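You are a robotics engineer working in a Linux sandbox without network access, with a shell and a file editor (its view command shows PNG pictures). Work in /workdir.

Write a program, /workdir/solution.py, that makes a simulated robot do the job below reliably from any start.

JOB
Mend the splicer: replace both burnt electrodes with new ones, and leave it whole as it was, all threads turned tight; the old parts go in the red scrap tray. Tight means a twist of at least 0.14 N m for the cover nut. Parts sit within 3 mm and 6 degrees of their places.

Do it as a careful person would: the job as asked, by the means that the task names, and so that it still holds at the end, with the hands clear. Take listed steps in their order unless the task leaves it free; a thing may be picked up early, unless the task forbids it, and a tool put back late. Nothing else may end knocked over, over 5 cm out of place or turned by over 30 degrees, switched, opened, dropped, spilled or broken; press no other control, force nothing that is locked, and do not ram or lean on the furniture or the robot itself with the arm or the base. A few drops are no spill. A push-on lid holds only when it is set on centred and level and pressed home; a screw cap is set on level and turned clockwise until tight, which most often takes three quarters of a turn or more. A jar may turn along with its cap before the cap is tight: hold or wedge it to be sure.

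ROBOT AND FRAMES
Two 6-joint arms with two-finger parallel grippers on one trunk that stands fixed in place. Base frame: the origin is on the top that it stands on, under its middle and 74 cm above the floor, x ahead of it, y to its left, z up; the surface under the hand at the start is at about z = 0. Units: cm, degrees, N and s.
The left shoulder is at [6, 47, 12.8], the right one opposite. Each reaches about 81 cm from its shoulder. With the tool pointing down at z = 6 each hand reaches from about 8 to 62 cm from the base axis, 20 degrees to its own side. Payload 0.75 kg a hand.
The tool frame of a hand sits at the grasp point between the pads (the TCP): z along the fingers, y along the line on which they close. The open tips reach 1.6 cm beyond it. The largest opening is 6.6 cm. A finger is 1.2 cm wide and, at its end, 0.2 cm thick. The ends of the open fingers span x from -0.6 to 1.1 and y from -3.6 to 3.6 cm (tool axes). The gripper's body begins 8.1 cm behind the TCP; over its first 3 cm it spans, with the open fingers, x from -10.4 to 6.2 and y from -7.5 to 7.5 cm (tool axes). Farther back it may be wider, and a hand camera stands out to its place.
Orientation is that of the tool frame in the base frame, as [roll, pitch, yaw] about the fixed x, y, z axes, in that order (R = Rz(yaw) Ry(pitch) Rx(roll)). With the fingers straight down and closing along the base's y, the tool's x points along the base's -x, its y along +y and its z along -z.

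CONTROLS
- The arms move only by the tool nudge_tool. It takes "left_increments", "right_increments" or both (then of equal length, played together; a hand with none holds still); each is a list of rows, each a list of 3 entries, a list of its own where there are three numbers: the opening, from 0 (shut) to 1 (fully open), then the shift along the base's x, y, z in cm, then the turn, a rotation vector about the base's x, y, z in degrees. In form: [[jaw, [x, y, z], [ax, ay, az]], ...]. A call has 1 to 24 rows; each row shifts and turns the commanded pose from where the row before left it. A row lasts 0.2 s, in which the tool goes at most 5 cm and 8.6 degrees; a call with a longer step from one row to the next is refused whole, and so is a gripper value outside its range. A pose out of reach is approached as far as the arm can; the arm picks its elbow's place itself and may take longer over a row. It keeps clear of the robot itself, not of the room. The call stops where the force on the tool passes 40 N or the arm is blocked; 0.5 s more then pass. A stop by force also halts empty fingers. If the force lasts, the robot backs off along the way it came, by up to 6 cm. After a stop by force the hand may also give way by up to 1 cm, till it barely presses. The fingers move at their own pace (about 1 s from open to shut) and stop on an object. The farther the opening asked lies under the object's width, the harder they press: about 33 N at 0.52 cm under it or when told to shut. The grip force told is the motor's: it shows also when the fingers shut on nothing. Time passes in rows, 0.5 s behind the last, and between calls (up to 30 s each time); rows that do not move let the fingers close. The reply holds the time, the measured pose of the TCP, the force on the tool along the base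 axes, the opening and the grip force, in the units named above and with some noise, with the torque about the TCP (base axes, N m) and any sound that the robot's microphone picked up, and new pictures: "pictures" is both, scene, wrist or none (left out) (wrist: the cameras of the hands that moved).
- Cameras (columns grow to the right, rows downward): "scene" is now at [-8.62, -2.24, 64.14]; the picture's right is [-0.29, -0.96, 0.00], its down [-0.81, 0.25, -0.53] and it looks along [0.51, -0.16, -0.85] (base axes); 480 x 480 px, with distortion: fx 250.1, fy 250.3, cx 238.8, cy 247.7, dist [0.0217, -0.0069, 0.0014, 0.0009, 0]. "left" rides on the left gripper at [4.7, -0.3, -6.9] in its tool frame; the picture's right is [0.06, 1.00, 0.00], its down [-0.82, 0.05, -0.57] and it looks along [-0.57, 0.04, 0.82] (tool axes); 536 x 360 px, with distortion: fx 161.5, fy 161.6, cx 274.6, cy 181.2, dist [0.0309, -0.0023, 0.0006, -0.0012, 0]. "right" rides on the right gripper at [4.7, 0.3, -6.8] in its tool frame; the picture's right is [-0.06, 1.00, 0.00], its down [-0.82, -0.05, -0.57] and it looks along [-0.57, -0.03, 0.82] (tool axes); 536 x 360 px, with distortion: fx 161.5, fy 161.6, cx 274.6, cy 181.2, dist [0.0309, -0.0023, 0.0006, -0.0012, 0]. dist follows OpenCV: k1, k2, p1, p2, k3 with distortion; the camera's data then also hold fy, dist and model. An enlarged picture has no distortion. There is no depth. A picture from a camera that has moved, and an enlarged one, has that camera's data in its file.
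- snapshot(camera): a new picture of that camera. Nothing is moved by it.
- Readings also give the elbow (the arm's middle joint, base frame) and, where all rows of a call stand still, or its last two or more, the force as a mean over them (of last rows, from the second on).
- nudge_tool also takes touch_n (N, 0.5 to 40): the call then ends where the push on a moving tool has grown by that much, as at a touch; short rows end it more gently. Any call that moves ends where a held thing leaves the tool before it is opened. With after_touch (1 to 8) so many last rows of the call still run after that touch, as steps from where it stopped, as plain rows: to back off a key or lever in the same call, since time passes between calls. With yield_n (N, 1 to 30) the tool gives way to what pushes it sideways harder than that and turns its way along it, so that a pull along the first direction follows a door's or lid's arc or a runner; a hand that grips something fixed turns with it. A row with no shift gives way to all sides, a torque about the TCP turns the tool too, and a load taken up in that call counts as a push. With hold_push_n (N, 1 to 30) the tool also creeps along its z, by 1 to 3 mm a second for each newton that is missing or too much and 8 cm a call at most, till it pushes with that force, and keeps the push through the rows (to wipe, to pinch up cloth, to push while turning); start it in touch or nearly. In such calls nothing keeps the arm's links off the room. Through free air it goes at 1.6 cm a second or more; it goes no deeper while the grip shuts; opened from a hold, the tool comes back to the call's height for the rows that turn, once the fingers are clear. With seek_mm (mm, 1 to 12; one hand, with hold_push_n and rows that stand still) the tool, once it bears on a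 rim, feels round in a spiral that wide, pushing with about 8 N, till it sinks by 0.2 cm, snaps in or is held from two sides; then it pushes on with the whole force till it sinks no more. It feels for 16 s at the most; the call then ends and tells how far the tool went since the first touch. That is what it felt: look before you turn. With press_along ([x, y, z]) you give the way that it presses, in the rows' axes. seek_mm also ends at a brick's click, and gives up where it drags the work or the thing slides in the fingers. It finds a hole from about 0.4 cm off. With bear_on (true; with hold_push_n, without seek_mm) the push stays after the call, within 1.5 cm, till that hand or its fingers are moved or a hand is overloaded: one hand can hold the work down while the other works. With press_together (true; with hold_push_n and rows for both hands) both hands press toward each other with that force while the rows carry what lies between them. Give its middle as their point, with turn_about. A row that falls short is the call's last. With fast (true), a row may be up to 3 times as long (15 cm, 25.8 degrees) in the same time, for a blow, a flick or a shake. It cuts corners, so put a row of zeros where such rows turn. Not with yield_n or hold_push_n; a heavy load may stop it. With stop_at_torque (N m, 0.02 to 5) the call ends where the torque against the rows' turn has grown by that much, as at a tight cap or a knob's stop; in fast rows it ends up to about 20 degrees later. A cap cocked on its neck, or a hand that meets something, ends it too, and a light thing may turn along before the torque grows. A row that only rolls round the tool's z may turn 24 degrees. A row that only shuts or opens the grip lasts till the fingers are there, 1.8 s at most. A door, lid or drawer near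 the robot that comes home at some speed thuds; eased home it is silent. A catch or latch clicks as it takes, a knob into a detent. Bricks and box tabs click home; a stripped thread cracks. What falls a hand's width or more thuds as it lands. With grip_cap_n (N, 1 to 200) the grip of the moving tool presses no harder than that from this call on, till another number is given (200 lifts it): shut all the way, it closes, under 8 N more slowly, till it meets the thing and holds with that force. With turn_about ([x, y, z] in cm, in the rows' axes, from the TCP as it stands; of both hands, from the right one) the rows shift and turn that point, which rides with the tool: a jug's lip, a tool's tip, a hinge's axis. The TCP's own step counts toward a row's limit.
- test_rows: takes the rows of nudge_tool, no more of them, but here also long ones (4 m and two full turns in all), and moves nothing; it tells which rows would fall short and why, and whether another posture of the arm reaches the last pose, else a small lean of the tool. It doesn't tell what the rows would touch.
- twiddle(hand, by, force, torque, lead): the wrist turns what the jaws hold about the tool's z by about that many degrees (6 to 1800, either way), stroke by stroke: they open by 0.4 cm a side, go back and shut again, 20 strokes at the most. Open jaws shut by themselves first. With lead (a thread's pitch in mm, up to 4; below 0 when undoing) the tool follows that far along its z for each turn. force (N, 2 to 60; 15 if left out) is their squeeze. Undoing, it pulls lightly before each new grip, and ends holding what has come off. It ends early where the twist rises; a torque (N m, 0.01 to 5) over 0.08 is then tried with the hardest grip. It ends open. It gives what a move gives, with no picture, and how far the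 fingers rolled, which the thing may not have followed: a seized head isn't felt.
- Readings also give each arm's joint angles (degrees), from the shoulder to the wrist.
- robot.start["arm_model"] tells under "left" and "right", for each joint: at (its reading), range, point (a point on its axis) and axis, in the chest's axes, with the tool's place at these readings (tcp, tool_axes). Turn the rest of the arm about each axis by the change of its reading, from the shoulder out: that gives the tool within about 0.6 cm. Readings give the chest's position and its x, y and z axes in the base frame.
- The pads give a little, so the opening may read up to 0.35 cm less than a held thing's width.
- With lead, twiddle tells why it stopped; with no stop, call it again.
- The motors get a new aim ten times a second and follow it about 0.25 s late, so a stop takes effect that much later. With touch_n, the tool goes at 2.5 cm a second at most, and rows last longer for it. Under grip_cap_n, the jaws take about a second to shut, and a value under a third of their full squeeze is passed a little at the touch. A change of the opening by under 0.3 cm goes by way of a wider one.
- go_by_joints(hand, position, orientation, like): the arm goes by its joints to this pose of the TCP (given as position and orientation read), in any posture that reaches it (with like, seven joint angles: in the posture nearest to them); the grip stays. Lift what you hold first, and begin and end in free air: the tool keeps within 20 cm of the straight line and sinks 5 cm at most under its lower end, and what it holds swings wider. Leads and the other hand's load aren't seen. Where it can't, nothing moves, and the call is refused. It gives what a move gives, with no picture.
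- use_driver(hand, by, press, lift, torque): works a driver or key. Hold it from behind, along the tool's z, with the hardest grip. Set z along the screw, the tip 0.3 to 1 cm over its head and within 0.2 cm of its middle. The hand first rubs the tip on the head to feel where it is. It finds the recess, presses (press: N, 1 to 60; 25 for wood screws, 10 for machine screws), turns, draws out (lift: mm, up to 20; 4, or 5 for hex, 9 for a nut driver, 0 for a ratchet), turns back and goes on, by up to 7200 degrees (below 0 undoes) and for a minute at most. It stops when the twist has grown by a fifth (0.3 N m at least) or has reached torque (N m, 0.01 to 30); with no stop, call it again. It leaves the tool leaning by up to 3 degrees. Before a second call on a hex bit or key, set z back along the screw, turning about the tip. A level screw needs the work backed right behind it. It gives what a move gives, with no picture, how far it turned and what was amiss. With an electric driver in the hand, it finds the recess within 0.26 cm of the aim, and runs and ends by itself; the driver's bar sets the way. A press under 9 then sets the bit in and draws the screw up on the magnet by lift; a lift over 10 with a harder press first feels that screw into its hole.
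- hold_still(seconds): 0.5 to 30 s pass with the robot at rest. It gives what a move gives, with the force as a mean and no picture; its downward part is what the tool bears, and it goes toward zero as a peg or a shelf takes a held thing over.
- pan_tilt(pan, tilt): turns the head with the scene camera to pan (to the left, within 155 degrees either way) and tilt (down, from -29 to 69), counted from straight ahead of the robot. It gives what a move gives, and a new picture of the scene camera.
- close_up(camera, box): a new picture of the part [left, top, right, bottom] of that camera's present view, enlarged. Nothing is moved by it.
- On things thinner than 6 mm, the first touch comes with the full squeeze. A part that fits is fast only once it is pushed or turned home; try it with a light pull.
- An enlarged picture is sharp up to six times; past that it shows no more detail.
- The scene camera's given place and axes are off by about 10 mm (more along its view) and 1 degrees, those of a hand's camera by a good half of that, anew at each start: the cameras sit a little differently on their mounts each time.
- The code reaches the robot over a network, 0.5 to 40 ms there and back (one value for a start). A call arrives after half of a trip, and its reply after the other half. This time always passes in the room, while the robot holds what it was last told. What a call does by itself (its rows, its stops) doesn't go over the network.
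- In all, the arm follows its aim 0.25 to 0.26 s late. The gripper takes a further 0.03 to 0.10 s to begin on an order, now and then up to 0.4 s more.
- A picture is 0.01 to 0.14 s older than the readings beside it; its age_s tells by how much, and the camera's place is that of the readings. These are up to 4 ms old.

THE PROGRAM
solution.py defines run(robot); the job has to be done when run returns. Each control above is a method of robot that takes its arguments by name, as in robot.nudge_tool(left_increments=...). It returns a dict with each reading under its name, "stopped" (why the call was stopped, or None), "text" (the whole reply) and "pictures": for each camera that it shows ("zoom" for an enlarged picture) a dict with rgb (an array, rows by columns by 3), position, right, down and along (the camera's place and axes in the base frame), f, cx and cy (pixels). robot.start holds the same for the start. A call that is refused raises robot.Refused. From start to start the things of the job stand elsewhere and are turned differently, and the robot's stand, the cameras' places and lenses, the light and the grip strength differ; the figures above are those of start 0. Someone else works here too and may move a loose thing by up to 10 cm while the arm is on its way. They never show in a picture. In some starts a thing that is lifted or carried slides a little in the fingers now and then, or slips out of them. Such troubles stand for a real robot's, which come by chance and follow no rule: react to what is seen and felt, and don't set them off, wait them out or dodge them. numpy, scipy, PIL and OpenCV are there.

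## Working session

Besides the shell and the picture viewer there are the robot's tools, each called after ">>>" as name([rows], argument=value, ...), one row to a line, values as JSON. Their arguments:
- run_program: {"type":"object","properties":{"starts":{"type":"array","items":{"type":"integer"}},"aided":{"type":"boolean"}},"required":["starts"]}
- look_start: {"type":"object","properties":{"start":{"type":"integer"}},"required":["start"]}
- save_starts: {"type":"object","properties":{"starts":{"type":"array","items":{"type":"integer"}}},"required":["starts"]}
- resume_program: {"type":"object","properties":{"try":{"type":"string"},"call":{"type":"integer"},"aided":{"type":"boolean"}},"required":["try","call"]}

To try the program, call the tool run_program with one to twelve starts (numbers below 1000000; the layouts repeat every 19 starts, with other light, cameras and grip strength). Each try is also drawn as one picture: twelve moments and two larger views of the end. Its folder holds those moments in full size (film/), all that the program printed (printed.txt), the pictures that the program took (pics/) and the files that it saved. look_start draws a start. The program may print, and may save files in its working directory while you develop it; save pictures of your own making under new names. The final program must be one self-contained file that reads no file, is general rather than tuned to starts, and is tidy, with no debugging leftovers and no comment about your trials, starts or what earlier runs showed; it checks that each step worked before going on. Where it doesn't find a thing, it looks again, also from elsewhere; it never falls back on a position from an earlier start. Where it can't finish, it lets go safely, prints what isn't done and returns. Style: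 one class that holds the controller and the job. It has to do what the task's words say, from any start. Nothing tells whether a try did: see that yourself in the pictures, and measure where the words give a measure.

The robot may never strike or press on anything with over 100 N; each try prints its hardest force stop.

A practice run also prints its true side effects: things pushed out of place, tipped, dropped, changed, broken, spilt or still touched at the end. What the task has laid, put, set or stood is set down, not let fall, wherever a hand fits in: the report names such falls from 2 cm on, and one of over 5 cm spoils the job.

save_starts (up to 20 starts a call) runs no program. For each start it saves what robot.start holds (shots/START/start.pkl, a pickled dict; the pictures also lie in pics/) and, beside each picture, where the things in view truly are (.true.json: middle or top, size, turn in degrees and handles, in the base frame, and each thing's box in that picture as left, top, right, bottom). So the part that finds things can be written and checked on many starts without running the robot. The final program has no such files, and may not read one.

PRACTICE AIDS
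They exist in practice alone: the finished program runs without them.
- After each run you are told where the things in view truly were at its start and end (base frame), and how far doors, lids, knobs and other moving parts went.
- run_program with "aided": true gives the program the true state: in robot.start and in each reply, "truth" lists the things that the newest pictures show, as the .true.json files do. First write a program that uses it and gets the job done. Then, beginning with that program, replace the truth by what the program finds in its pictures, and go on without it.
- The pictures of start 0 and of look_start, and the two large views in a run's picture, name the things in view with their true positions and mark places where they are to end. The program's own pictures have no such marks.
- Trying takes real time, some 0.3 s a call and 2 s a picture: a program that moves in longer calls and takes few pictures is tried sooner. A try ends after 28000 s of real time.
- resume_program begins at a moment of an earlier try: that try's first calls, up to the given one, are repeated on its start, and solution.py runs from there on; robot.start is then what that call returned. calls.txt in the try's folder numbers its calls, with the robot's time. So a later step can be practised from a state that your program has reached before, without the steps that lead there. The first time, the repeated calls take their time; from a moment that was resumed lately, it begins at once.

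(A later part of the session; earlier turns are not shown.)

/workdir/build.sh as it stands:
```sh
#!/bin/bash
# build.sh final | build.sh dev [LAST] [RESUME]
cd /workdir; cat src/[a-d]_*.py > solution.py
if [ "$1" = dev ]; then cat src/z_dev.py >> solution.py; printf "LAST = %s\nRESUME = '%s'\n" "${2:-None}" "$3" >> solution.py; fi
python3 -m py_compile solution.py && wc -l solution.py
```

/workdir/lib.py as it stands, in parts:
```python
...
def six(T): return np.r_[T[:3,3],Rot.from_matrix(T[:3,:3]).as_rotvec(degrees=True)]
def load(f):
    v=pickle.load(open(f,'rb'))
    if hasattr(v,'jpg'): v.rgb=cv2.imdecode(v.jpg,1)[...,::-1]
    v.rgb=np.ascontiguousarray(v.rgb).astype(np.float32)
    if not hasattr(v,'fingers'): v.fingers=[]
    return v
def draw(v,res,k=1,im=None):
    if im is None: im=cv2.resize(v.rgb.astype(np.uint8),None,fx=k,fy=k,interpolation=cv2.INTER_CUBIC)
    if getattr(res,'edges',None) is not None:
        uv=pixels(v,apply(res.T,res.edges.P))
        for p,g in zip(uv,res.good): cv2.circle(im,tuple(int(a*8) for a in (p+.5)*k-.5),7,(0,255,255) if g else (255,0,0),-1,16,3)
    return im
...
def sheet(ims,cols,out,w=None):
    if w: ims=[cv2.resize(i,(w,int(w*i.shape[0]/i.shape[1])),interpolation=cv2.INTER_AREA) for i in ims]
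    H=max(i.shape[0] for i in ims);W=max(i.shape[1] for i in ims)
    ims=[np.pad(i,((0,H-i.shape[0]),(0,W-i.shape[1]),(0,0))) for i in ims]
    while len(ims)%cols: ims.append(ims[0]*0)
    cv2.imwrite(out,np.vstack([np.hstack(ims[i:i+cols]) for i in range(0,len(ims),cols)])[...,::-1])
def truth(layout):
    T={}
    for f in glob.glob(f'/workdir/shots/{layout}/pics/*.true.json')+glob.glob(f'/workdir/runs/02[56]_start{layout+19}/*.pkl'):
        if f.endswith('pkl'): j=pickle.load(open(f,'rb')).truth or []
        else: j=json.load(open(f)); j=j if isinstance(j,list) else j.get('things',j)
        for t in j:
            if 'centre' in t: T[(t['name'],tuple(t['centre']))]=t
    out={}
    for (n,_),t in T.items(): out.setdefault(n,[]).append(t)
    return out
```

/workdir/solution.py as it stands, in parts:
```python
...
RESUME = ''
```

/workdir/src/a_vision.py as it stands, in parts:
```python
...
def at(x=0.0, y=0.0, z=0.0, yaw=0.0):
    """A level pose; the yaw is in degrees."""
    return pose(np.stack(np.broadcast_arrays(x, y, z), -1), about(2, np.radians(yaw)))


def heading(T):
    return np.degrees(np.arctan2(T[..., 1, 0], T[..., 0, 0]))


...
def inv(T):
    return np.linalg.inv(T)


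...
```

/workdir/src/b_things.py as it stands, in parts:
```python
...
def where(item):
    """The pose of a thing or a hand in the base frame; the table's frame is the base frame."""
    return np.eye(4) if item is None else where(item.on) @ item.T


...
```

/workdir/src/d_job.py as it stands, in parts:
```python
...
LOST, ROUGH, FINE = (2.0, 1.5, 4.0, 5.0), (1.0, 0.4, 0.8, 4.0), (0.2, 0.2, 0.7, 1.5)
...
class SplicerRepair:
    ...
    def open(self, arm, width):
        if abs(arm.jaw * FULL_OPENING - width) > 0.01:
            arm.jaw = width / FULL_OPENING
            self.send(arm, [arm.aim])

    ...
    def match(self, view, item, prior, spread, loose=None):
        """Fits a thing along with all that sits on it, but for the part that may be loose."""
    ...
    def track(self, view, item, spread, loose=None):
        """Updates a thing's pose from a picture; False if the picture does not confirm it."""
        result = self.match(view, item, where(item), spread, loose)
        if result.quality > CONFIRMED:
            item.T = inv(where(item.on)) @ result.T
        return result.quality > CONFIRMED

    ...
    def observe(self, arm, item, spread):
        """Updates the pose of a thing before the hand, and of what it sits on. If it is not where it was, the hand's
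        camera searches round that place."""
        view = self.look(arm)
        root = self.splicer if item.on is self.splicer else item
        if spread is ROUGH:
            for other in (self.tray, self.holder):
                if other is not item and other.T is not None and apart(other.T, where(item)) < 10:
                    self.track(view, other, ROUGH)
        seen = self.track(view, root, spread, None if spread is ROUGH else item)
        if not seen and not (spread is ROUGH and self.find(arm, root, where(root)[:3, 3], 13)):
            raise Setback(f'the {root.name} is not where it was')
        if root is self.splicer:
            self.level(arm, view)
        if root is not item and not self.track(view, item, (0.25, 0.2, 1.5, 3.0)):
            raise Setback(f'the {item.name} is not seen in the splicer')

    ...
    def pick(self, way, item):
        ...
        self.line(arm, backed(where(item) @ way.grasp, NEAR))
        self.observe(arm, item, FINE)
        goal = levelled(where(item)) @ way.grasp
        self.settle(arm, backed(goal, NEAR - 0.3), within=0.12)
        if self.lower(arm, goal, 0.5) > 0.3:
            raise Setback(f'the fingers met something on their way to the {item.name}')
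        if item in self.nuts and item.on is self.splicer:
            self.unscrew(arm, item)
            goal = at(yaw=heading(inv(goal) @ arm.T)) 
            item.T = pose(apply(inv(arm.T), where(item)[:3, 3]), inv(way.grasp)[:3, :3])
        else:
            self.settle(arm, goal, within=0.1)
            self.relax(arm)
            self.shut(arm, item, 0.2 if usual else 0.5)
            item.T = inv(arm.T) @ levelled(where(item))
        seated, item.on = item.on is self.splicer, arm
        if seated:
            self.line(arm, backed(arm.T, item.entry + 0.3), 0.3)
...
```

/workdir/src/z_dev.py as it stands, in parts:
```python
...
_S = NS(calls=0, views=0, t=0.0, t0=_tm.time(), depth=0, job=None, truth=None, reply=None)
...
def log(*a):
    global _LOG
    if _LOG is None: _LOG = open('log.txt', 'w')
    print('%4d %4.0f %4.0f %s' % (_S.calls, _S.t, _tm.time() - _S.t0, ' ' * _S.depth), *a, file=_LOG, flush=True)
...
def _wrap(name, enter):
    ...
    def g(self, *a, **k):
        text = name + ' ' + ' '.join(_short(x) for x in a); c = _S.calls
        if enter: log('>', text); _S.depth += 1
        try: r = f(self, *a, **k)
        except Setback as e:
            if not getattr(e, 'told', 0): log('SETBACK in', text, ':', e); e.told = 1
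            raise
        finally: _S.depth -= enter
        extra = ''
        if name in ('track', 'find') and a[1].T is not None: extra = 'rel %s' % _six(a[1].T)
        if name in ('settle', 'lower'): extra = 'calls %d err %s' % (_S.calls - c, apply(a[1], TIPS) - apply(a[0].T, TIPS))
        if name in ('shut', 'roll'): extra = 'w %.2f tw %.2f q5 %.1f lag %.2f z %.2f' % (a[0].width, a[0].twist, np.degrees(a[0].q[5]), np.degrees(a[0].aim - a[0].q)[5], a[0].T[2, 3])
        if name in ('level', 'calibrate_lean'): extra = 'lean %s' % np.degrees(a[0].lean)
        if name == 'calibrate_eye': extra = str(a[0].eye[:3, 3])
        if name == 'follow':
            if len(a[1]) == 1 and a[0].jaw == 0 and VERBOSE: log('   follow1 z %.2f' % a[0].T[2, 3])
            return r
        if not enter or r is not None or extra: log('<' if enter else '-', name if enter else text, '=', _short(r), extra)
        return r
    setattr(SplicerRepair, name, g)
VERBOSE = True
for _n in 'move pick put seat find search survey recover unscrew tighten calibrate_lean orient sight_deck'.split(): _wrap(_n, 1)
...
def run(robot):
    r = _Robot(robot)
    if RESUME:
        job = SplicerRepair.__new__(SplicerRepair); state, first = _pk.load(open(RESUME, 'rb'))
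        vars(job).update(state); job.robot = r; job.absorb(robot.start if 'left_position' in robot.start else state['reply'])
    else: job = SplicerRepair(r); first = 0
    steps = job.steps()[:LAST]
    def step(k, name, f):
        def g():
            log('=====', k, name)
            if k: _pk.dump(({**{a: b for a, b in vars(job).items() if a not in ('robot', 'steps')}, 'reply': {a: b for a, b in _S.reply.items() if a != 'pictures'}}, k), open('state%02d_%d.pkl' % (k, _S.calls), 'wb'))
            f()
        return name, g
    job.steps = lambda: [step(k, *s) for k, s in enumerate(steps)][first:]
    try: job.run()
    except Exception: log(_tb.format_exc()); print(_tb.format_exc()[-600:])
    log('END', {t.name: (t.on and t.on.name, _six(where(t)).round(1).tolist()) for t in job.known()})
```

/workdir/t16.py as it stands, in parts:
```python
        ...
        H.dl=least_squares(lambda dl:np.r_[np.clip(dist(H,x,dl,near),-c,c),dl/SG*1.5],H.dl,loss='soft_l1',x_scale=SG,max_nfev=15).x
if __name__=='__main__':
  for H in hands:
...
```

```bash
cd /workdir && cat > show.py <<'EOF'
import sys
from lib import *
def offline_job():
    class R: start=pickle.load(open('/workdir/shots/0/start.pkl','rb')); Refused=Exception
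    return SplicerRepair(R)
def restore(job,v):
    names={t.name:t for t in job.things}
    for t in job.things:
        if t.name in v.state:
            on,T,W=v.state[t.name]
            if on in ('left','right'):
                arm=[a for a in job.arms if a.name==on][0]; arm.T=W@inv(T); t.on=arm
            else: t.on=on and names[on]
            t.T=T
        elif t.on is None: t.T=None
    return names
def fits(run):
    out=[]
    with open(f'{run}/v/fits.pkl','rb') as f:
        try:
            while 1: out.append(pickle.load(f))
        except EOFError: pass
    return out
def fresh(stem='m'):
    k=len(glob.glob('/workdir/pics/*'))
    return f'/workdir/pics/{stem}{k}.png'
if __name__=='__main__':
    job=offline_job(); ims=[]; cols=2; w=None
    for spec in sys.argv[1:]:
        if spec.startswith('c='): cols=int(spec[2:]); continue
        if spec.startswith('w='): w=int(spec[2:]); continue
        if spec.startswith('0') and '_' in spec: run='/workdir/runs/'+spec; F=fits(run); continue
        raw=spec.endswith('r'); n=int(spec.rstrip('r'))
        v=load(f'{run}/v/{n:03d}.pkl'); names=restore(job,v); im=v.rgb.astype(np.uint8)
        mine=[f for f in F if f[0]==n]; best={}
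        for f in mine:
            if f[1] not in best or f[6]>=best[f[1]][6]: best[f[1]]=f
        for _,name,prior,spread,loose,T,q in ([] if raw else best.values()):
            r=job.match(v,names[name],prior,spread,loose and names[loose]); im=draw(v,r,1,im)
            print(n,name,spread,'was %.2f now %.2f'%(q,r.quality),six(r.T),len(r.good) if hasattr(r,'good') else 0)
            if r.quality>.5 and names[name].T is not None: names[name].T=inv(where(names[name].on))@r.T
        cv2.putText(im,str(n),(5,20),0,.6,(255,255,0),2); ims.append(im)
    out=fresh(); sheet(ims,min(cols,len(ims)),out,w); print(out)
EOF
sed -n '/===== 1/,$p' runs/030_start19/log.txt | cut -c1-190 | head -24
```

```text
  41   55   91  ===== 1 take off the wind hood
  41   55   91  > move wind hood None
  42   55   92   - plan wind hood None = way(left cost 3.1 grasp [4.75 0.   0.   0.  ] to None [ 18.  23. -90.]) 
  42   55   92   > pick way(left cost 3.1 grasp [4.75 0.   0.   0.  ] to None [ 18.  23. -90.]) wind hood
  45   67  101    - travel left [ 19.39   2.38  19.9   -0.    -0.   -88.08] = None 
  46   67  102      match v23 splicer (1.0, 0.4, 0.8, 4.0) q 0.98 d 0.7 [ 19.31   2.22  10.     0.01  -0.66 -88.34] shift [-0.08 -0.16 -0.15]
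  46   67  102    - track v23 splicer (1.0, 0.4, 0.8, 4.0) None = True rel [ 19.31   2.22  10.     0.01  -0.66 -88.34]
  46   67  102    - level left v23 = None lean [-1.73 -1.59  0.  ]
  46   67  102      match v23 wind hood (0.25, 0.2, 1.5, 3.0) q 0.99 d 0.1 [ 19.23   2.31  10.02  -0.15  -0.32 -88.22] shift [0.01 0.01 0.02]
  46   67  102    - track v23 wind hood (0.25, 0.2, 1.5, 3.0) = True rel [-0.01  0.01  0.02  0.11 -0.3   0.12]
  48   69  105      match v24 splicer (0.2, 0.2, 0.7, 1.5) q 0.00 d 0.0 [ 19.22   2.3   10.     0.    -0.   -88.34] shift [0. 0. 0.]
  48   69  105    - track v24 splicer (0.2, 0.2, 0.7, 1.5) wind hood = False rel [ 19.22   2.3   10.     0.    -0.   -88.34]
  48   69  105    SETBACK in pick way(left cost 3.1 grasp [4.75 0.   0.   0.  ] to None [ 18.  23. -90.]) wind hood : the splicer is not where it was
  48   69  105   > recover wind hood
  50   73  109    > survey [5]
  54   81  118     > search splicer
  54   81  118      > find None splicer [29.18 -2.9   0.  ] 75
  56   81  121         match v27 splicer (0.6166666666666667, 0.3, 0.8, 12.0) q 0.53 d 1.9 [  19.55    2.01   10.06   -0.62    0.11 -179.36] shift [ 0.37 -0.69  0.06]
  56   81  121         match v27 splicer (0.6166666666666667, 0.3, 0.8, 12.0) q 0.28 d 7.3 [  19.39    3.1    10.09   -0.13    0.03 -179.48] shift [0.21 0.4  0.09]
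  56   81  121         match v27 splicer (0.6166666666666667, 0.3, 0.8, 12.0) q 0.83 d 9.2 [ 19.4    2.37   9.57   0.84  -0.27 -89.44] shift [ 0.22 -0.33 -0.43]
  56   81  122         match v27 splicer (0.6166666666666667, 0.3, 0.8, 12.0) q 0.83 d 3.3 [ 19.4    2.38   9.57   0.85  -0.23 -89.44] shift [ 0.22 -0.33 -0.43]
  56   81  122         match v27 splicer (0.6166666666666667, 0.3, 0.8, 12.0) q 0.83 d 10.1 [ 19.4    2.38   9.57   0.85  -0.19 -89.42] shift [ 0.22 -0.32 -0.43]
  56   81  122         match v27 splicer (0.6166666666666667, 0.3, 0.8, 12.0) q 0.52 d 7.9 [19.59  2.01 10.06  0.13 -0.49  0.58] shift [ 0.41 -0.7   0.06]
  56   81  122      < find = True rel [ 19.4    2.38   9.57   0.85  -0.23 -89.44]
```

```bash
cd /workdir && python3 show.py 030_start19 23 24
```

```text
23 splicer (1.0, 0.4, 0.8, 4.0) was 0.98 now 0.98 [ 19.32   2.23  10.02  -0.09  -0.94 -88.2 ] 262
23 wind hood (0.25, 0.2, 1.5, 3.0) was 0.99 now 0.99 [ 19.32   2.23  10.02  -0.11  -0.97 -88.2 ] 262
24 splicer (0.2, 0.2, 0.7, 1.5) was 0.00 now 0.00 [ 19.22   2.3   10.     0.    -0.   -88.34] 0
/workdir/pics/m7.png
```

View /workdir/pics/m7.png

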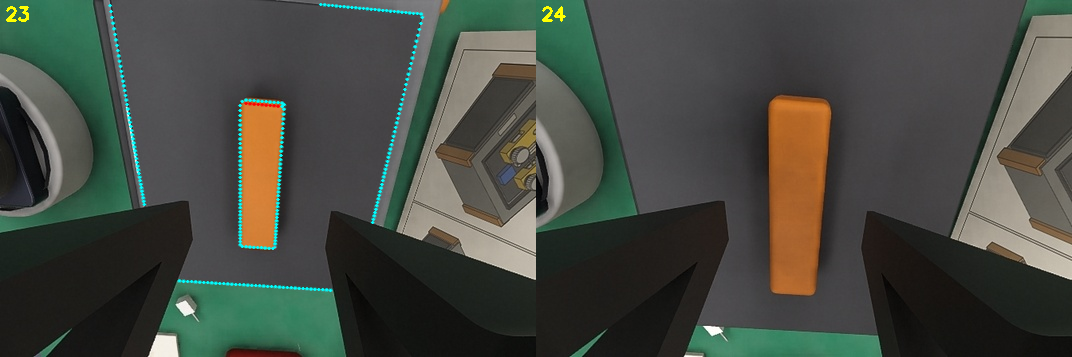

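```bash
cd /workdir && python3 - <<'EOF'
import re
p='src/d_job.py'; s=open(p).read()
s=s.replace("seen = self.track(view, root, spread, None if spread is ROUGH else item)","seen = self.track(view, root, spread, None if spread is ROUGH or item is self.hood else item)")
s=s.replace("            goal = at(yaw=heading(inv(goal) @ arm.T)) \n","")
open(p,'w').write(s)
p='src/z_dev.py'; s=open(p).read()
s=s.replace("        except Setback as e:\n","        except Setback as e:\n            _S.setbacks = getattr(_S, 'setbacks', 0) + (not getattr(e, 'told', 0))\n            if _S.setbacks > MAXSET: log('SETBACK in', text, ':', e); raise SystemError('too many setbacks')\n")
s=s.replace("VERBOSE = True","VERBOSE = True; MAXSET = 2")
open(p,'w').write(s)
EOF
ls runs/030_start19; ./build.sh dev None /workdir/runs/030_start19/state01_41.pkl; sed -n 38,44p runs/030_start19/calls.txt | cut -c1-150
```

```text
calls.txt
film
film.png
log.txt
pics
printed.txt
solution.py
state01_41.pkl
v
1443 solution.py
38 57.4 s close_up
39 57.6 s close_up
40 58.2 s close_up
41 58.3 s close_up
42 59.2 s test_rows
43 60.3 s nudge_tool
44 65.6 s nudge_tool
```

>>> resume_program(try="030_start19", call=41, aided=true)

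```text
start 19: the program ran to its end; ended at 58 s after 0 calls; force stops 0; side effects: none; picture: runs/031_start19/film.png
truly, at the start (base frame, cm): splicer body middle [18.7, 2.2, 6.3], turned -89.0 degrees; new electrode middle [11.6, -15.7, 0.6], turned -150.0 degrees; new electrode middle [24.8, -9.0, 0.6], turned -50.0 degrees; wind hood middle [18.8, 2.2, 12.9], turned -89.0 degrees; red scrap tray top [19.5, -27.0, 0.4], turned -90.0 degrees; leaflet middle [39.8, -12.6, 13.3], turned -91.0 degrees; red scrap tray middle [19.5, -27.0, 1.3], turned -90.0 degrees; electrode holder middle [6.0, -23.5, 0.5], turned -90.0 degrees
truly, at the end (base frame, cm): splicer body middle [18.7, 2.2, 6.3], turned -89.0 degrees; new electrode middle [11.6, -15.7, 0.6], turned -150.0 degrees; new electrode middle [24.8, -9.0, 0.6], turned -50.0 degrees; wind hood middle [18.8, 2.2, 12.9], turned -89.0 degrees; red scrap tray top [19.5, -27.0, 0.4], turned -90.0 degrees; red scrap tray middle [19.5, -27.0, 1.3], turned -90.0 degrees; leaflet middle [39.8, -12.6, 13.3], turned -91.0 degrees
st):
  File "solution.py", line 1439, in run
    try: job.run()
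         ~~~~~~~^^
  File "solution.py", line 1338, in run
    steps[0][1]()
    ~~~~~~~~~~~^^
  File "solution.py", line 1435, in g
    if k: _pk.dump(({**{a: b for a, b in vars(job).items() if a not in ('robot', 'steps')}, 'reply': {a: b for a, b in _S.reply.items() if a != 'pictures'}}, k), open('state%02d_%d.pkl' % (k, _S.calls), 'wb'))
                                                                                                                       ^^^^^^^^^^^^^^
AttributeError: 'NoneType' object has no attribute 'items'
```

```bash
cd /workdir && python3 - <<'EOF'
p='src/z_dev.py'; s=open(p).read()
s=s.replace("        vars(job).update(state); job.robot = r;","        _S.reply = state['reply']; _S.calls = int(RESUME[:-4].split('_')[-1])\n        vars(job).update(state); job.robot = r;")
open(p,'w').write(s)
EOF
./build.sh dev None /workdir/runs/030_start19/state01_41.pkl; tail -3 runs/031_start19/calls.txt
```

```text
1444 solution.py
39 57.6 s close_up
40 58.2 s close_up
41 58.3 s close_up
```

>>> resume_program(try="030_start19", call=41, aided=true)

```text
start 19: the program ran to its end; ended at 540 s after 384 calls; force stops 0; side effects: none; picture: runs/032_start19/film.png
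truly, at the start (base frame, cm): splicer body middle [18.7, 2.2, 6.3], turned -89.0 degrees; new electrode middle [11.6, -15.7, 0.6], turned -150.0 degrees; new electrode middle [24.8, -9.0, 0.6], turned -50.0 degrees; wind hood middle [18.8, 2.2, 12.9], turned -89.0 degrees; red scrap tray top [19.5, -27.0, 0.4], turned -90.0 degrees; leaflet middle [39.8, -12.6, 13.3], turned -91.0 degrees; red scrap tray middle [19.5, -27.0, 1.3], turned -90.0 degrees; electrode holder middle [6.0, -23.5, 0.5], turned -90.0 degrees
truly, at the end (base frame, cm): splicer body middle [18.7, 2.2, 6.3], turned -90.0 degrees; new electrode middle [11.6, -15.7, 0.6], turned -150.0 degrees; electrode cover middle [16.1, 2.2, 10.9], turned -90.0 degrees; new electrode middle [24.8, -9.0, 0.6], turned -50.0 degrees; electrode cover middle [21.5, 2.2, 10.9], turned -90.0 degrees; mirror bridge middle [31.9, 19.7, 0.5], turned 0.0 degrees; cover nut middle [-3.7, 19.6, 0.9], turned 40.0 degrees; cover nut middle [5.7, 16.6, 0.9], turned -24.0 degrees; wind hood middle [17.7, 22.7, 2.9], turned -90.0 degrees; burnt electrode middle [16.9, 2.2, 10.6], turned -90.0 degrees; burnt electrode middle [20.6, 2.2, 10.6], turned 90.0 degrees; red scrap tray top [19.5, -27.0, 0.4], turned -90.0 degrees; leaflet middle [39.8, -12.6, 13.3], turned -91.0 degrees; electrode holder middle [6.0, -23.5, 0.5], turned -90.0 degrees; red scrap tray middle [19.5, -27.0, 1.3], turned -90.0 degrees
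arrier is carrier:
                              ~~~~~~~~~^^^^^^^^^^^
  File "solution.py", line 1390, in g
    try: r = f(self, *a, **k)
             ~^^^^^^^^^^^^^^^
  File "solution.py", line 1085, in pick
    self.settle(arm, backed(goal, NEAR - 0.3), within=0.12)
    ~~~~~~~~~~~^^^^^^^^^^^^^^^^^^^^^^^^^^^^^^^^^^^^^^^^^^^^
  File "solution.py", line 1393, in g
    if _S.setbacks > MAXSET: log('SETBACK in', text, ':', e); raise SystemError('too many setbacks')
                                                              ^^^^^^^^^^^^^^^^^^^^^^^^^^^^^^^^^^^^^^
SystemError: too many setbacks
```

```bash
cd /workdir && cat > lg.sh <<'EOF'
#!/bin/bash
# lg.sh RUN [FROM [TO]] : compact log
awk -v a=${2:-0} -v b=${3:-99999} '$1+0>=a && $1+0<=b' /workdir/runs/$1/log.txt | grep -v -e "- track" -e "- level" -e " END" | sed -E 's/^ *([0-9]+) +([0-9]+) +[0-9]+ +/\1 /; s/ +/ /g; s/\[ /\[/g; s/ \]/\]/g; s/ = None//; s/way\([^)]*\) //; s/\([0-9., ]+\) q/q/; s/electrode/el/g' | cut -c1-${W:-150}
EOF
chmod +x lg.sh; ./lg.sh 032_start19 | head -150
```

```text
41 ===== 1 take off the wind hood
41 > move wind hood None
42 - plan wind hood None = 
42 > pick wind hood
45 - travel left [19.39 2.38 19.9 -0. -0. -88.08] 
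46 match v1 splicer q 0.99 d 1.2 [19.32 2.24 10.01 -0.13 -0.92 -88.22] shift [-0.08 -0.14 -0.14]
46 match v1 wind hood q 0.99 d 0.0 [19.21 2.37 10.01 -0.01 -0.04 -88.22] shift [0. -0. 0.]
48 match v2 splicer q 0.85 d 3.4 [19.32 2.47 10.13 1.01 -0.69 -88.7] shift [0.11 0.09 0.11]
48 match v2 wind hood q 0.85 d 0.3 [19.22 2.47 10.18 0.63 -0.18 -88.08] shift [0.04 0.03 0.05]
51 - settle left [19.22 2.47 16.23 0. 0. -88.08] calls 3 err [-0.09 0.02 0.03]
55 - lower left [19.22 2.47 14.93 0. 0. -88.08] 0.50 = -0.13 calls 4 err [0.03 -0. 0.13]
55 - settle left [19.22 2.47 14.93 0. 0. -88.08] calls 0 err [0.03 -0. 0.13]
57 - shut left wind hood 0.20 w 1.33 tw 0.02 q5 13.2 lag 0.07 z 16.41
58 SOUND heard pop
59 < pick = True 
59 > put wind hood
60 - travel left [17.93 23.01 9.63 0.2 -0.22 -90.16] 
66 - lower left [17.96 23. 3.43 0.2 -0.22 -90.16] = 1.29 calls 5 err [-0.1 0.1 -1.29]
70 match v3 wind hood q 0.98 d 1.3 [18. 22.72 -0.11 -0.91 -0.19 -89.96] shift [-0.12 -0.13 -0.2]
70 < put = True 
70 ===== 2 look into the splicer
70 > orient 
72 - travel left [18.48 6.38 22.13 0. 0. -80.] 
73 match v4 splicer q 0.88 d 1.9 [19.06 2.34 10.21 -1.14 0.44 -88.33] shift [-0.12 -0.1 0.08]
73 match v4 splicer q 0.73 d 1.8 [19.06 2.34 10.21 0.45 1.13 91.66] shift [-0.12 -0.1 0.08]
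73 ===== 3 take off the mirror bridge
73 > move mirror bridge None
74 - plan mirror bridge None = 
74 > pick mirror bridge
76 - travel left [19.17 2.64 17.11 -1.14 0.44 -88.33] 
77 match v5 splicer q 0.96 d 0.0 [19.05 2.33 10.17 -1.17 0.52 -88.46] shift [-0.01 -0.01 -0.04]
77 match v5 mirror bridge q 0.99 d 0.2 [19.21 2.39 11.82 0.67 0.38 -88.4] shift [0.01 0. -0.06]
79 match v6 splicer q 0.93 d 0.1 [19.18 2.39 10.21 0.16 0. -88.69] shift [-0.02 -0. 0.04]
79 match v6 mirror bridge q 0.97 d 0.0 [19.18 2.39 11.87 0.37 0.5 -88.68] shift [-0. 0.01 0.02]
79 - settle left [19.17 2.64 13.37 0. 0. -88.68] calls 0 err [-0.03 -0.07 -0.04]
83 - lower left [19.17 2.64 12.07 0. 0. -88.68] 0.50 = -0.11 calls 4 err [0.04 0.02 0.11]
83 - settle left [19.17 2.64 12.07 0. 0. -88.68] calls 0 err [0.04 0.02 0.11]
85 - shut left mirror bridge 0.20 w 1.27 tw 0.02 q5 14.2 lag 0.04 z 13.59
87 < pick = True 
87 > put mirror bridge
89 - travel left [32.78 19.96 5.11 0.07 -0.23 -0.13] 
95 - lower left [32.8 19.97 -1.09 0.07 -0.23 -0.13] = 1.17 calls 5 err [-0.1 0.1 -1.17]
99 match v7 mirror bridge q 0.99 d 0.2 [33.11 19.87 0.13 -0.04 -0.18 0.03] shift [0.01 -0.03 0.16]
99 < put = True 
99 ===== 4 take off the first cover nut
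99 > move first cover nut None
100 - plan first cover nut None = 
100 > pick first cover nut
103 - travel left [21.91 0.94 17.79 0. 0. -88.69] 
104 match v8 splicer q 0.94 d 0.2 [19.11 2.33 10.17 -0.34 0.18 -88.4] shift [-0.07 -0.05 -0.04]
104 match v8 first cover nut q 0.94 d 0.6 [21.9 0.58 11.71 0.01 0.01 -88.4] shift [-0.01 -0.04 -0.15]
106 match v9 splicer q 0.89 d 0.1 [19.15 2.34 10.17 0.1 0.15 -88.66] shift [-0.02 -0.01 0.01]
106 match v9 first cover nut q 0.91 d 1.8 [21.89 0.74 11.92 0. 0. -88.67] shift [0.01 0.2 0.22]
107 - settle left [21.88 1.04 14.1 0. 0. -88.67] calls 1 err [-0.05 0.02 0.09]
111 - lower left [21.88 1.04 12.8 0. 0. -88.67] 0.50 = -0.07 calls 4 err [0.03 0.07 0.07]
111 > unscrew left first cover nut
113 - roll left 150 = True w 3.29 tw -0.01 q5 149.8 lag 0.20 z 14.55
114 match v10 splicer q 0.72 d 0.8 [19.12 2.38 10.16 -0.53 -0.36 -88.67] shift [-0.03 0.06 0.]
116 - settle left [22.09 0.49 12.75 0. 0. 138.4] (0, 0, np.float64(1.6)) calls 2 err [-0.02 0.05 0.09]
118 - shut left first cover nut w 2.05 tw -0.01 q5 149.9 lag 0.01 z 14.28
119 - roll left -150 = True w 2.05 tw 0.02 q5 -149.5 lag -0.47 z 14.39
122 - roll left 150 = True w 3.34 tw 0.01 q5 149.6 lag 0.40 z 14.44
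123 match v11 splicer q 0.76 d 1.0 [19.12 2.43 10.15 0.26 0.72 -88.74] shift [-0.01 0.01 -0.03]
124 - settle left [22.1 0.45 12.69 0. 0. 138.7] (0, 0, np.float64(1.6)) calls 1 err [0.06 0.01 0.09]
126 - shut left first cover nut w 2.03 tw -0.03 q5 149.7 lag 0.06 z 14.18
127 - roll left -150 = True w 2.03 tw 0.00 q5 -149.9 lag -0.05 z 14.24
130 - roll left 150 = True w 3.33 tw -0.02 q5 149.8 lag 0.20 z 14.15
131 match v12 splicer q 0.76 d 0.6 [19.11 2.42 10.08 -0.54 0.17 -88.97] shift [-0.03 0.03 -0.03]
133 - settle left [22.1 0.48 12.64 0. 0. 138.58] (0, 0, np.float64(1.6)) calls 2 err [0.04 -0.02 0.04]
135 - shut left first cover nut w 2.03 tw 0.01 q5 149.8 lag 0.03 z 14.20
136 - roll left -150 = True w 2.03 tw -0.02 q5 -149.7 lag -0.28 z 14.30
139 - roll left 150 = True w 3.34 tw -0.02 q5 149.5 lag 0.52 z 14.30
140 match v13 splicer q 0.77 d 0.0 [19.15 2.4 10.04 0.02 0.05 -88.89] shift [0. -0.03 -0.02]
142 - settle left [22.11 0.46 12.62 0. 0. 139.19] (0, 0, np.float64(1.6)) calls 2 err [-0.01 -0.02 0.06]
144 - shut left first cover nut w 2.03 tw 0.02 q5 149.3 lag 0.02 z 14.01
145 - roll left -150 = True w 2.03 tw -0.03 q5 -149.9 lag -0.14 z 14.13
147 follow1 z 14.13
150 - roll left 150 = True w 3.33 tw 0.05 q5 149.5 lag 0.47 z 14.16
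151 match v14 splicer q 0.74 d 0.1 [19.16 2.38 10.09 0.19 0.05 -88.79] shift [0.02 -0.02 0.05]
155 - settle left [22.12 0.43 12.67 0. 0. 138.99] (0, 0, np.float64(1.6)) calls 4 err [0.06 -0.01 -0.01]
157 - shut left first cover nut w 2.03 tw -0.05 q5 149.7 lag 0.04 z 14.19
158 - roll left -150 = True w 2.03 tw -0.03 q5 -149.7 lag -0.26 z 14.24
160 follow1 z 14.24
163 - roll left 150 = True w 3.34 tw 0.00 q5 149.8 lag 0.24 z 14.19
164 match v15 splicer q 0.78 d 0.1 [19.18 2.38 10.12 0.22 -0.12 -88.89] shift [0.02 0.02 0.03]
166 - settle left [22.13 0.44 12.71 0. 0. 138.88] (0, 0, np.float64(1.6)) calls 2 err [0.02 0. 0.12]
168 - shut left first cover nut w 2.03 tw 0.00 q5 149.6 lag 0.09 z 14.20
169 - roll left -150 = True w 2.03 tw -0.04 q5 -149.4 lag -0.55 z 14.29
171 follow1 z 14.29
174 - roll left 150 = True w 3.34 tw 0.00 q5 149.6 lag 0.41 z 14.31
175 match v16 splicer q 0.78 d 0.4 [19.15 2.36 10.12 -0.47 0.06 -88.74] shift [-0.02 -0.02 -0.01]
179 - settle left [22.14 0.45 12.69 0. 0. 138.98] (0, 0, np.float64(1.6)) calls 4 err [0.02 -0.06 0.06]
181 - shut left first cover nut w 2.05 tw -0.01 q5 149.7 lag -0.16 z 14.19
182 - roll left -150 = True w 2.05 tw 0.01 q5 -149.6 lag -0.43 z 14.42
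184 follow1 z 14.55
187 - roll left 150 = True w 3.34 tw -0.04 q5 149.4 lag 0.56 z 14.62
188 match v17 splicer q 0.77 d 0.2 [19.2 2.37 10.08 -0.02 0.29 -88.7] shift [0.02 -0.01 -0.03]
193 - settle left [22.18 0.43 12.65 0. 0. 139.29] (0, 0, np.float64(1.6)) calls 5 err [0.01 -0.01 -0.05]
195 - shut left first cover nut w 2.03 tw -0.04 q5 149.5 lag 0.02 z 14.40
196 - roll left -150 = True w 2.03 tw 0.01 q5 -149.7 lag -0.26 z 14.46
198 follow1 z 14.69
200 < pick = True 
200 > put first cover nut
202 - travel left [6.07 17.43 5.59 -0. -0. -90.] 
208 - lower left [6.07 17.43 -0.61 -0. -0. -90.] = 1.25 calls 5 err [-0.06 0.41 -1.22]
212 match v18 first cover nut q 1.00 d 2.2 [6.31 16.85 0.61 -0.01 -0.01 -89.8] shift [0.25 0.27 0.58]
212 < put = True 
212 ===== 5 take off the second cover nut
212 > move second cover nut None
213 - plan second cover nut None = 
213 > pick second cover nut
214 - travel left [16.55 0.8 17.65 -0. 0. -88.7] 
215 match v19 splicer q 0.94 d 3.6 [19.37 2.39 10.25 1.03 -1.25 -88.39] shift [0.16 0.03 0.18]
215 match v19 second cover nut q 0.86 d 0.7 [16.49 0.5 11.72 0. 0.01 -88.4] shift [-0.01 -0.04 -0.17]
217 match v20 splicer q 0.92 d 0.2 [19.18 2.4 10.2 -0.28 0.11 -88.59] shift [0.03 -0.01 0.02]
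217 match v20 second cover nut q 0.81 d 2.2 [16.54 0.7 12. 0. 0.01 -88.59] shift [0. 0.2 0.25]
222 - settle left [16.53 1. 14.18 0. 0. -88.59] calls 5 err [0.02 0.06 0.15]
226 - lower left [16.53 1. 12.88 0. 0. -88.59] 0.50 = -0.16 calls 4 err [0.07 0.14 0.17]
226 > unscrew left second cover nut
228 - roll left 150 = True w 3.33 tw -0.03 q5 149.5 lag 0.53 z 14.32
229 match v21 splicer q 0.79 d 1.6 [19.15 2.46 10.21 -0.54 -0.75 -88.75] shift [-0.05 0.05 -0.01]
229 - settle left [16.68 0.44 12.81 0. 0. 132.41] (0, 0, np.float64(1.6)) calls 0 err [0.02 0.03 0.09]
231 - shut left second cover nut w 2.03 tw -0.03 q5 149.6 lag -0.13 z 14.33
232 - roll left -150 = True w 2.03 tw -0.02 q5 -149.6 lag -0.39 z 14.43
235 - roll left 150 = True w 3.33 tw 0.02 q5 149.7 lag 0.34 z 14.40
236 match v22 splicer q 0.83 d 0.1 [19.14 2.49 10.21 -0.19 0.11 -88.88] shift [0. -0.02 -0.01]
239 - settle left [16.69 0.42 12.8 0. 0. 132.3] (0, 0, np.float64(1.6)) calls 3 err [0.06 -0.03 0.03]
241 - shut left second cover nut w 2.03 tw 0.05 q5 149.8 lag 0.06 z 14.39
242 - roll left -150 = True w 2.03 tw -0.06 q5 -149.5 lag -0.49 z 14.46
245 - roll left 150 = True w 3.34 tw -0.04 q5 149.9 lag 0.11 z 14.57
246 match v23 splicer q 0.84 d 0.0 [19.18 2.49 10.22 0. 0.01 -88.9] shift [0.03 -0.01 -0.01]
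251 - settle left [16.71 0.42 12.8 0. 0. 132.21] (0, 0, np.float64(1.6)) calls 5 err [-0.01 -0. 0.07]
253 - shut left second cover nut w 2.03 tw 0.02 q5 150.0 lag -0.11 z 14.49
254 - roll left -150 = True w 2.03 tw -0.06 q5 -149.8 lag -0.18 z 14.59
257 - roll left 150 = True w 3.33 tw -0.05 q5 149.4 lag 0.55 z 14.73
258 match v24 splicer q 0.84 d 0.0 [19.16 2.5 10.19 -0.02 -0.01 -88.85] shift [-0.01 0.01 -0.03]
264 - settle left [16.7 0.43 12.77 0. 0. 132.42] (0, 0, np.float64(1.6)) calls 6 err [-0.05 -0.01 -0.04]
266 - shut left second cover nut w 2.05 tw -0.06 q5 149.3 lag 0.28 z 14.46
267 - roll left -150 = True w 2.05 tw -0.05 q5 -149.7 lag -0.27 z 14.53
269 follow1 z 14.53
272 - roll left 150 = True w 3.25 tw 0.00 q5 149.1 lag 0.93 z 14.67
273 match v25 splicer q 0.84 d 2.1 [19.17 2.49 10.2 0.82 0.72 -88.83] shift [0.01 -0.01 0.01]
278 - settle left [16.71 0.34 12.75 0. 0. 133.01] (0, 0, np.float64(1.6)) calls 5 err [0.05 0.02 0.08]
280 - shut left second cover nut w 2.05 tw -0.04 q5 148.7 lag 0.13 z 14.25
281 - roll left -150 = True w 2.03 tw 0.00 q5 -149.9 lag -0.06 z 14.33
283 follow1 z 14.33
286 - roll left 150 = True w 3.34 tw 0.00 q5 149.4 lag 0.58 z 14.58
287 match v26 splicer q 0.79 d 0.1 [19.16 2.45 10.16 0.15 0.2 -88.85] shift [-0.01 0.03 -0.01]
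292 - settle left [16.7 0.36 12.73 0. 0. 132.58] (0, 0, np.float64(1.6)) calls 5 err [-0.02 0.08 0.]
294 - shut left second cover nut w 2.03 tw -0.03 q5 149.1 lag 0.27 z 14.40
```

```bash
cd /workdir && ./lg.sh 032_start19 295 | grep -v "match v.* \(scrap\|el holder\|.* new el\)" | head -90
```

```text
295 - roll left -150 = True w 2.03 tw -0.05 q5 -149.9 lag -0.11 z 14.46
297 follow1 z 14.47
300 - roll left 150 = True w 3.34 tw 0.00 q5 149.2 lag 0.80 z 14.53
301 match v27 splicer q 0.80 d 0.2 [19.15 2.45 10.15 -0.25 0.15 -88.91] shift [-0.01 0.01 -0.]
308 - settle left [16.71 0.38 12.74 0. 0. 132.77] (0, 0, np.float64(1.6)) calls 7 err [0.01 -0.04 0.22]
310 - shut left second cover nut w 2.03 tw -0.02 q5 148.9 lag 0.15 z 14.17
311 - roll left -150 = True w 2.03 tw 0.01 q5 -150.0 lag 0.04 z 14.32
313 follow1 z 14.62
315 < pick = True 
315 > put second cover nut
318 - travel left [-3.05 20.28 5.41 -0. -0. -90.] 
324 - lower left [-3.05 20.28 -0.79 -0. -0. -90.] = 1.23 calls 5 err [0.16 0.34 -1.21]
328 match v28 second cover nut q 1.00 d 2.3 [-3.09 19.78 0.62 -0.01 -0.01 -89.59] shift [0.07 0.13 0.6]
328 < put = True 
328 ===== 6 take off the first el cover
328 > move first el cover None
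329 - plan first el cover None = 
329 > pick first el cover
331 - travel left [21.87 2.5 15.96 -0. 0. 1.09] 
332 match v29 splicer q 0.95 d 0.2 [19.2 2.36 10.2 -0.28 -0.24 -88.59] shift [0.02 -0.09 0.04]
332 match v29 first el cover q 0.94 d 0.1 [21.91 2.47 10.12 0.01 0.03 -88.58] shift [0.01 -0. -0.08]
334 match v30 splicer q 0.87 d 0.4 [19.19 2.39 10.18 0.38 0.25 -88.83] shift [-0.01 -0.02 -0.02]
334 match v30 first el cover q 0.99 d 0.1 [21.9 2.43 10.11 -0.2 -0.44 -88.86] shift [0.01 0.02 0.01]
340 - settle left [21.9 2.43 12.21 0. 0. 1.14] calls 6 err [0.02 0.16 0.18]
343 - lower left [21.9 2.43 10.91 0. 0. 1.14] 0.50 = 1.02 calls 3 err [-0.09 0.51 -0.96]
343 SETBACK in pick first el cover : the fingers met something on their way to the first el cover
343 > recover first el cover
344 > survey [9]
348 > search splicer
348 > find None splicer [29.17 -2.94 0.] 75
350 match v33 splicer q 0.93 d 12.0 [19.28 2.37 9.75 0.1 0.09 90.43] shift [0.12 3.3 -0.25]
350 match v33 splicer q 0.93 d 18.5 [19.28 2.37 9.76 0.1 0.1 90.43] shift [0.11 3.3 -0.24]
350 match v33 splicer q 0.45 d 15.2 [18.8 1.97 9.92 -0.57 0.11 -179.52] shift [-0.37 2.9 -0.08]
350 match v33 splicer q 0.42 d 9.0 [18.77 1.97 9.95 -0.27 0.06 -179.53] shift [-0.4 2.9 -0.05]
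350 match v33 splicer q 0.43 d 15.8 [18.7 1.96 10. 0.72 0.18 -179.47] shift [-0.47 2.9 0.]
350 match v33 splicer q 0.93 d 18.1 [19.29 2.36 9.73 0.27 0.04 -89.53] shift [0.12 3.3 -0.27]
350 match v33 splicer q 0.93 d 12.1 [19.29 2.36 9.74 0.27 0.05 -89.52] shift [0.12 3.3 -0.26]
350 match v33 splicer q 0.93 d 18.6 [19.28 2.36 9.74 0.26 0.07 -89.52] shift [0.12 3.3 -0.26]
350 match v33 splicer q 0.30 d 11.2 [18.82 1.26 9.86 0.05 0.01 0.45] shift [-0.35 2.2 -0.14]
350 match v33 splicer q 0.43 d 8.9 [18.74 1.97 9.97 0.03 -0.14 0.47] shift [-0.43 2.9 -0.03]
350 match v33 splicer q 0.43 d 15.5 [18.75 1.97 9.97 0.05 0.09 0.49] shift [-0.42 2.9 -0.03]
350 match v33 splicer q 0.93 d 18.0 [19.29 2.37 9.75 0.09 0.08 90.43] shift [0.12 3.3 -0.25]
350 < find = True rel [19.29 2.36 9.74 0.27 0.05 -89.52]
350 > search scrap tray
350 > find None scrap tray [29.17 -2.94 0.] 75
352 < find = True rel [20.06 -26.93 -0.5 -0. 0.34 -90.02]
352 > find None el holder [29.17 -2.94 0.] 75
354 < find = True rel [6.32 -23.17 0.04 0.13 0.04 -89.97]
354 > search first new el
354 > find None first new el [29.17 -2.94 0.] 75
356 < find = True rel [11.54 -14.84 -0.01 -0.11 -0.07 30.69]
356 > search second new el
356 > find None second new el [29.17 -2.94 0.] 75
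358 < find = True rel [24.56 -9.35 -0.04 -0.22 -0.03 128.96]
358 > search wind hood
358 > find None wind hood [29.17 -2.94 0.] 75
360 match v43 wind hood q 0.39 d 2.2 [18.44 22.42 0.06 -0.47 -0.33 179.72] shift [0.58 0.69 0.06]
360 match v43 wind hood q 0.39 d 12.3 [18.44 23.11 0.06 -0.47 0.03 179.68] shift [0.58 1.38 0.06]
360 match v43 wind hood q 0.92 d 12.7 [18.22 22.97 -0.45 0.25 -0.08 -90.32] shift [0.35 1.24 -0.45]
360 match v43 wind hood q 0.92 d 6.5 [18.22 22.97 -0.45 0.25 -0.08 -90.31] shift [0.35 1.24 -0.45]
360 match v43 wind hood q 0.92 d 12.9 [18.22 22.97 -0.45 0.26 -0.07 -90.31] shift [0.35 1.24 -0.45]
360 match v43 wind hood q 0.38 d 7.8 [17.62 22.47 -0.11 0.18 -0.14 -0.35] shift [-0.24 0.74 -0.11]
360 < find = True rel [18.22 22.97 -0.45 0.25 -0.08 -90.31]
360 > search mirror bridge
360 > find None mirror bridge [29.17 -2.94 0.] 75
362 match v45 mirror bridge q 0.78 d 2.9 [29.79 19.97 -0.22 0.41 0.11 179.67] shift [-0.97 -0.09 -0.22]
362 match v45 mirror bridge q 0.78 d 9.3 [29.78 19.96 -0.2 0.4 0.1 179.69] shift [-1.18 0.6 -0.2]
362 match v45 mirror bridge q 0.26 d 2.5 [31.49 18.52 -0.07 -0. -0.02 -102.86] shift [0.02 -0.33 -0.07]
362 match v45 mirror bridge q 0.30 d 1.9 [31.57 18.15 -0.19 -0.03 0.09 -90.03] shift [-0.6 -0.51 -0.19]
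362 match v45 mirror bridge q 0.30 d 6.6 [31.61 17.99 -0.17 -0.03 0.07 -84.23] shift [-1.26 -0.86 -0.17]
362 match v45 mirror bridge q 1.00 d 6.6 [33.35 19.93 -0.17 -0.12 0.18 -0.38] shift [-0.03 0.57 -0.17]
362 match v45 mirror bridge q 1.00 d 0.5 [33.36 19.93 -0.18 -0.09 0.15 -0.34] shift [-0.21 -0.13 -0.18]
362 match v45 mirror bridge q 1.00 d 6.9 [33.36 19.93 -0.18 -0.06 0.15 -0.31] shift [-0.02 -0.83 -0.18]
362 match v45 mirror bridge q 0.31 d 6.7 [31.57 21.8 -0.14 -0.01 0.07 87.34] shift [-1.29 0.52 -0.14]
362 match v45 mirror bridge q 0.33 d 1.2 [31.54 21.72 -0.13 0.13 -0.01 90.91] shift [-0.62 0.26 -0.13]
362 match v45 mirror bridge q 0.25 d 1.5 [31.43 21.26 -0.05 0.02 0. 107.25] shift [-0.03 -0.01 -0.05]
362 match v45 mirror bridge q 0.77 d 9.0 [29.79 19.97 -0.22 0.45 0.14 179.64] shift [-1.16 -0.79 -0.22]
362 < find = True rel [33.36 19.93 -0.18 -0.09 0.15 -0.34]
362 > search first cover nut
362 > find None first cover nut [29.17 -2.94 0.] 75
364 match v47 first cover nut q 1.00 d 0.2 [6.12 16.77 -0.14 -0.04 -0. -89.8] shift [-0.05 0.04 -0.14]
364 < find = True rel [6.12 16.77 -0.14 -0.04 -0. -89.8]
364 > search second cover nut
364 > find None second cover nut [29.17 -2.94 0.] 75
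366 match v49 second cover nut q 1.00 d 0.2 [-3.27 19.79 -0.14 -0.03 -0.02 -89.59] shift [-0.1 0.06 -0.14]
366 < find = True rel [-3.27 19.79 -0.14 -0.03 -0.02 -89.59]
367 - plan first el cover None = 
367 > pick first el cover
369 - travel left [21.98 2.42 15.48 -0.2 -0.29 0.45] 
370 match v50 splicer q 0.95 d 1.6 [19.18 2.33 10.19 -0.21 -0.03 -88.64] shift [-0.11 -0.03 0.45]
```

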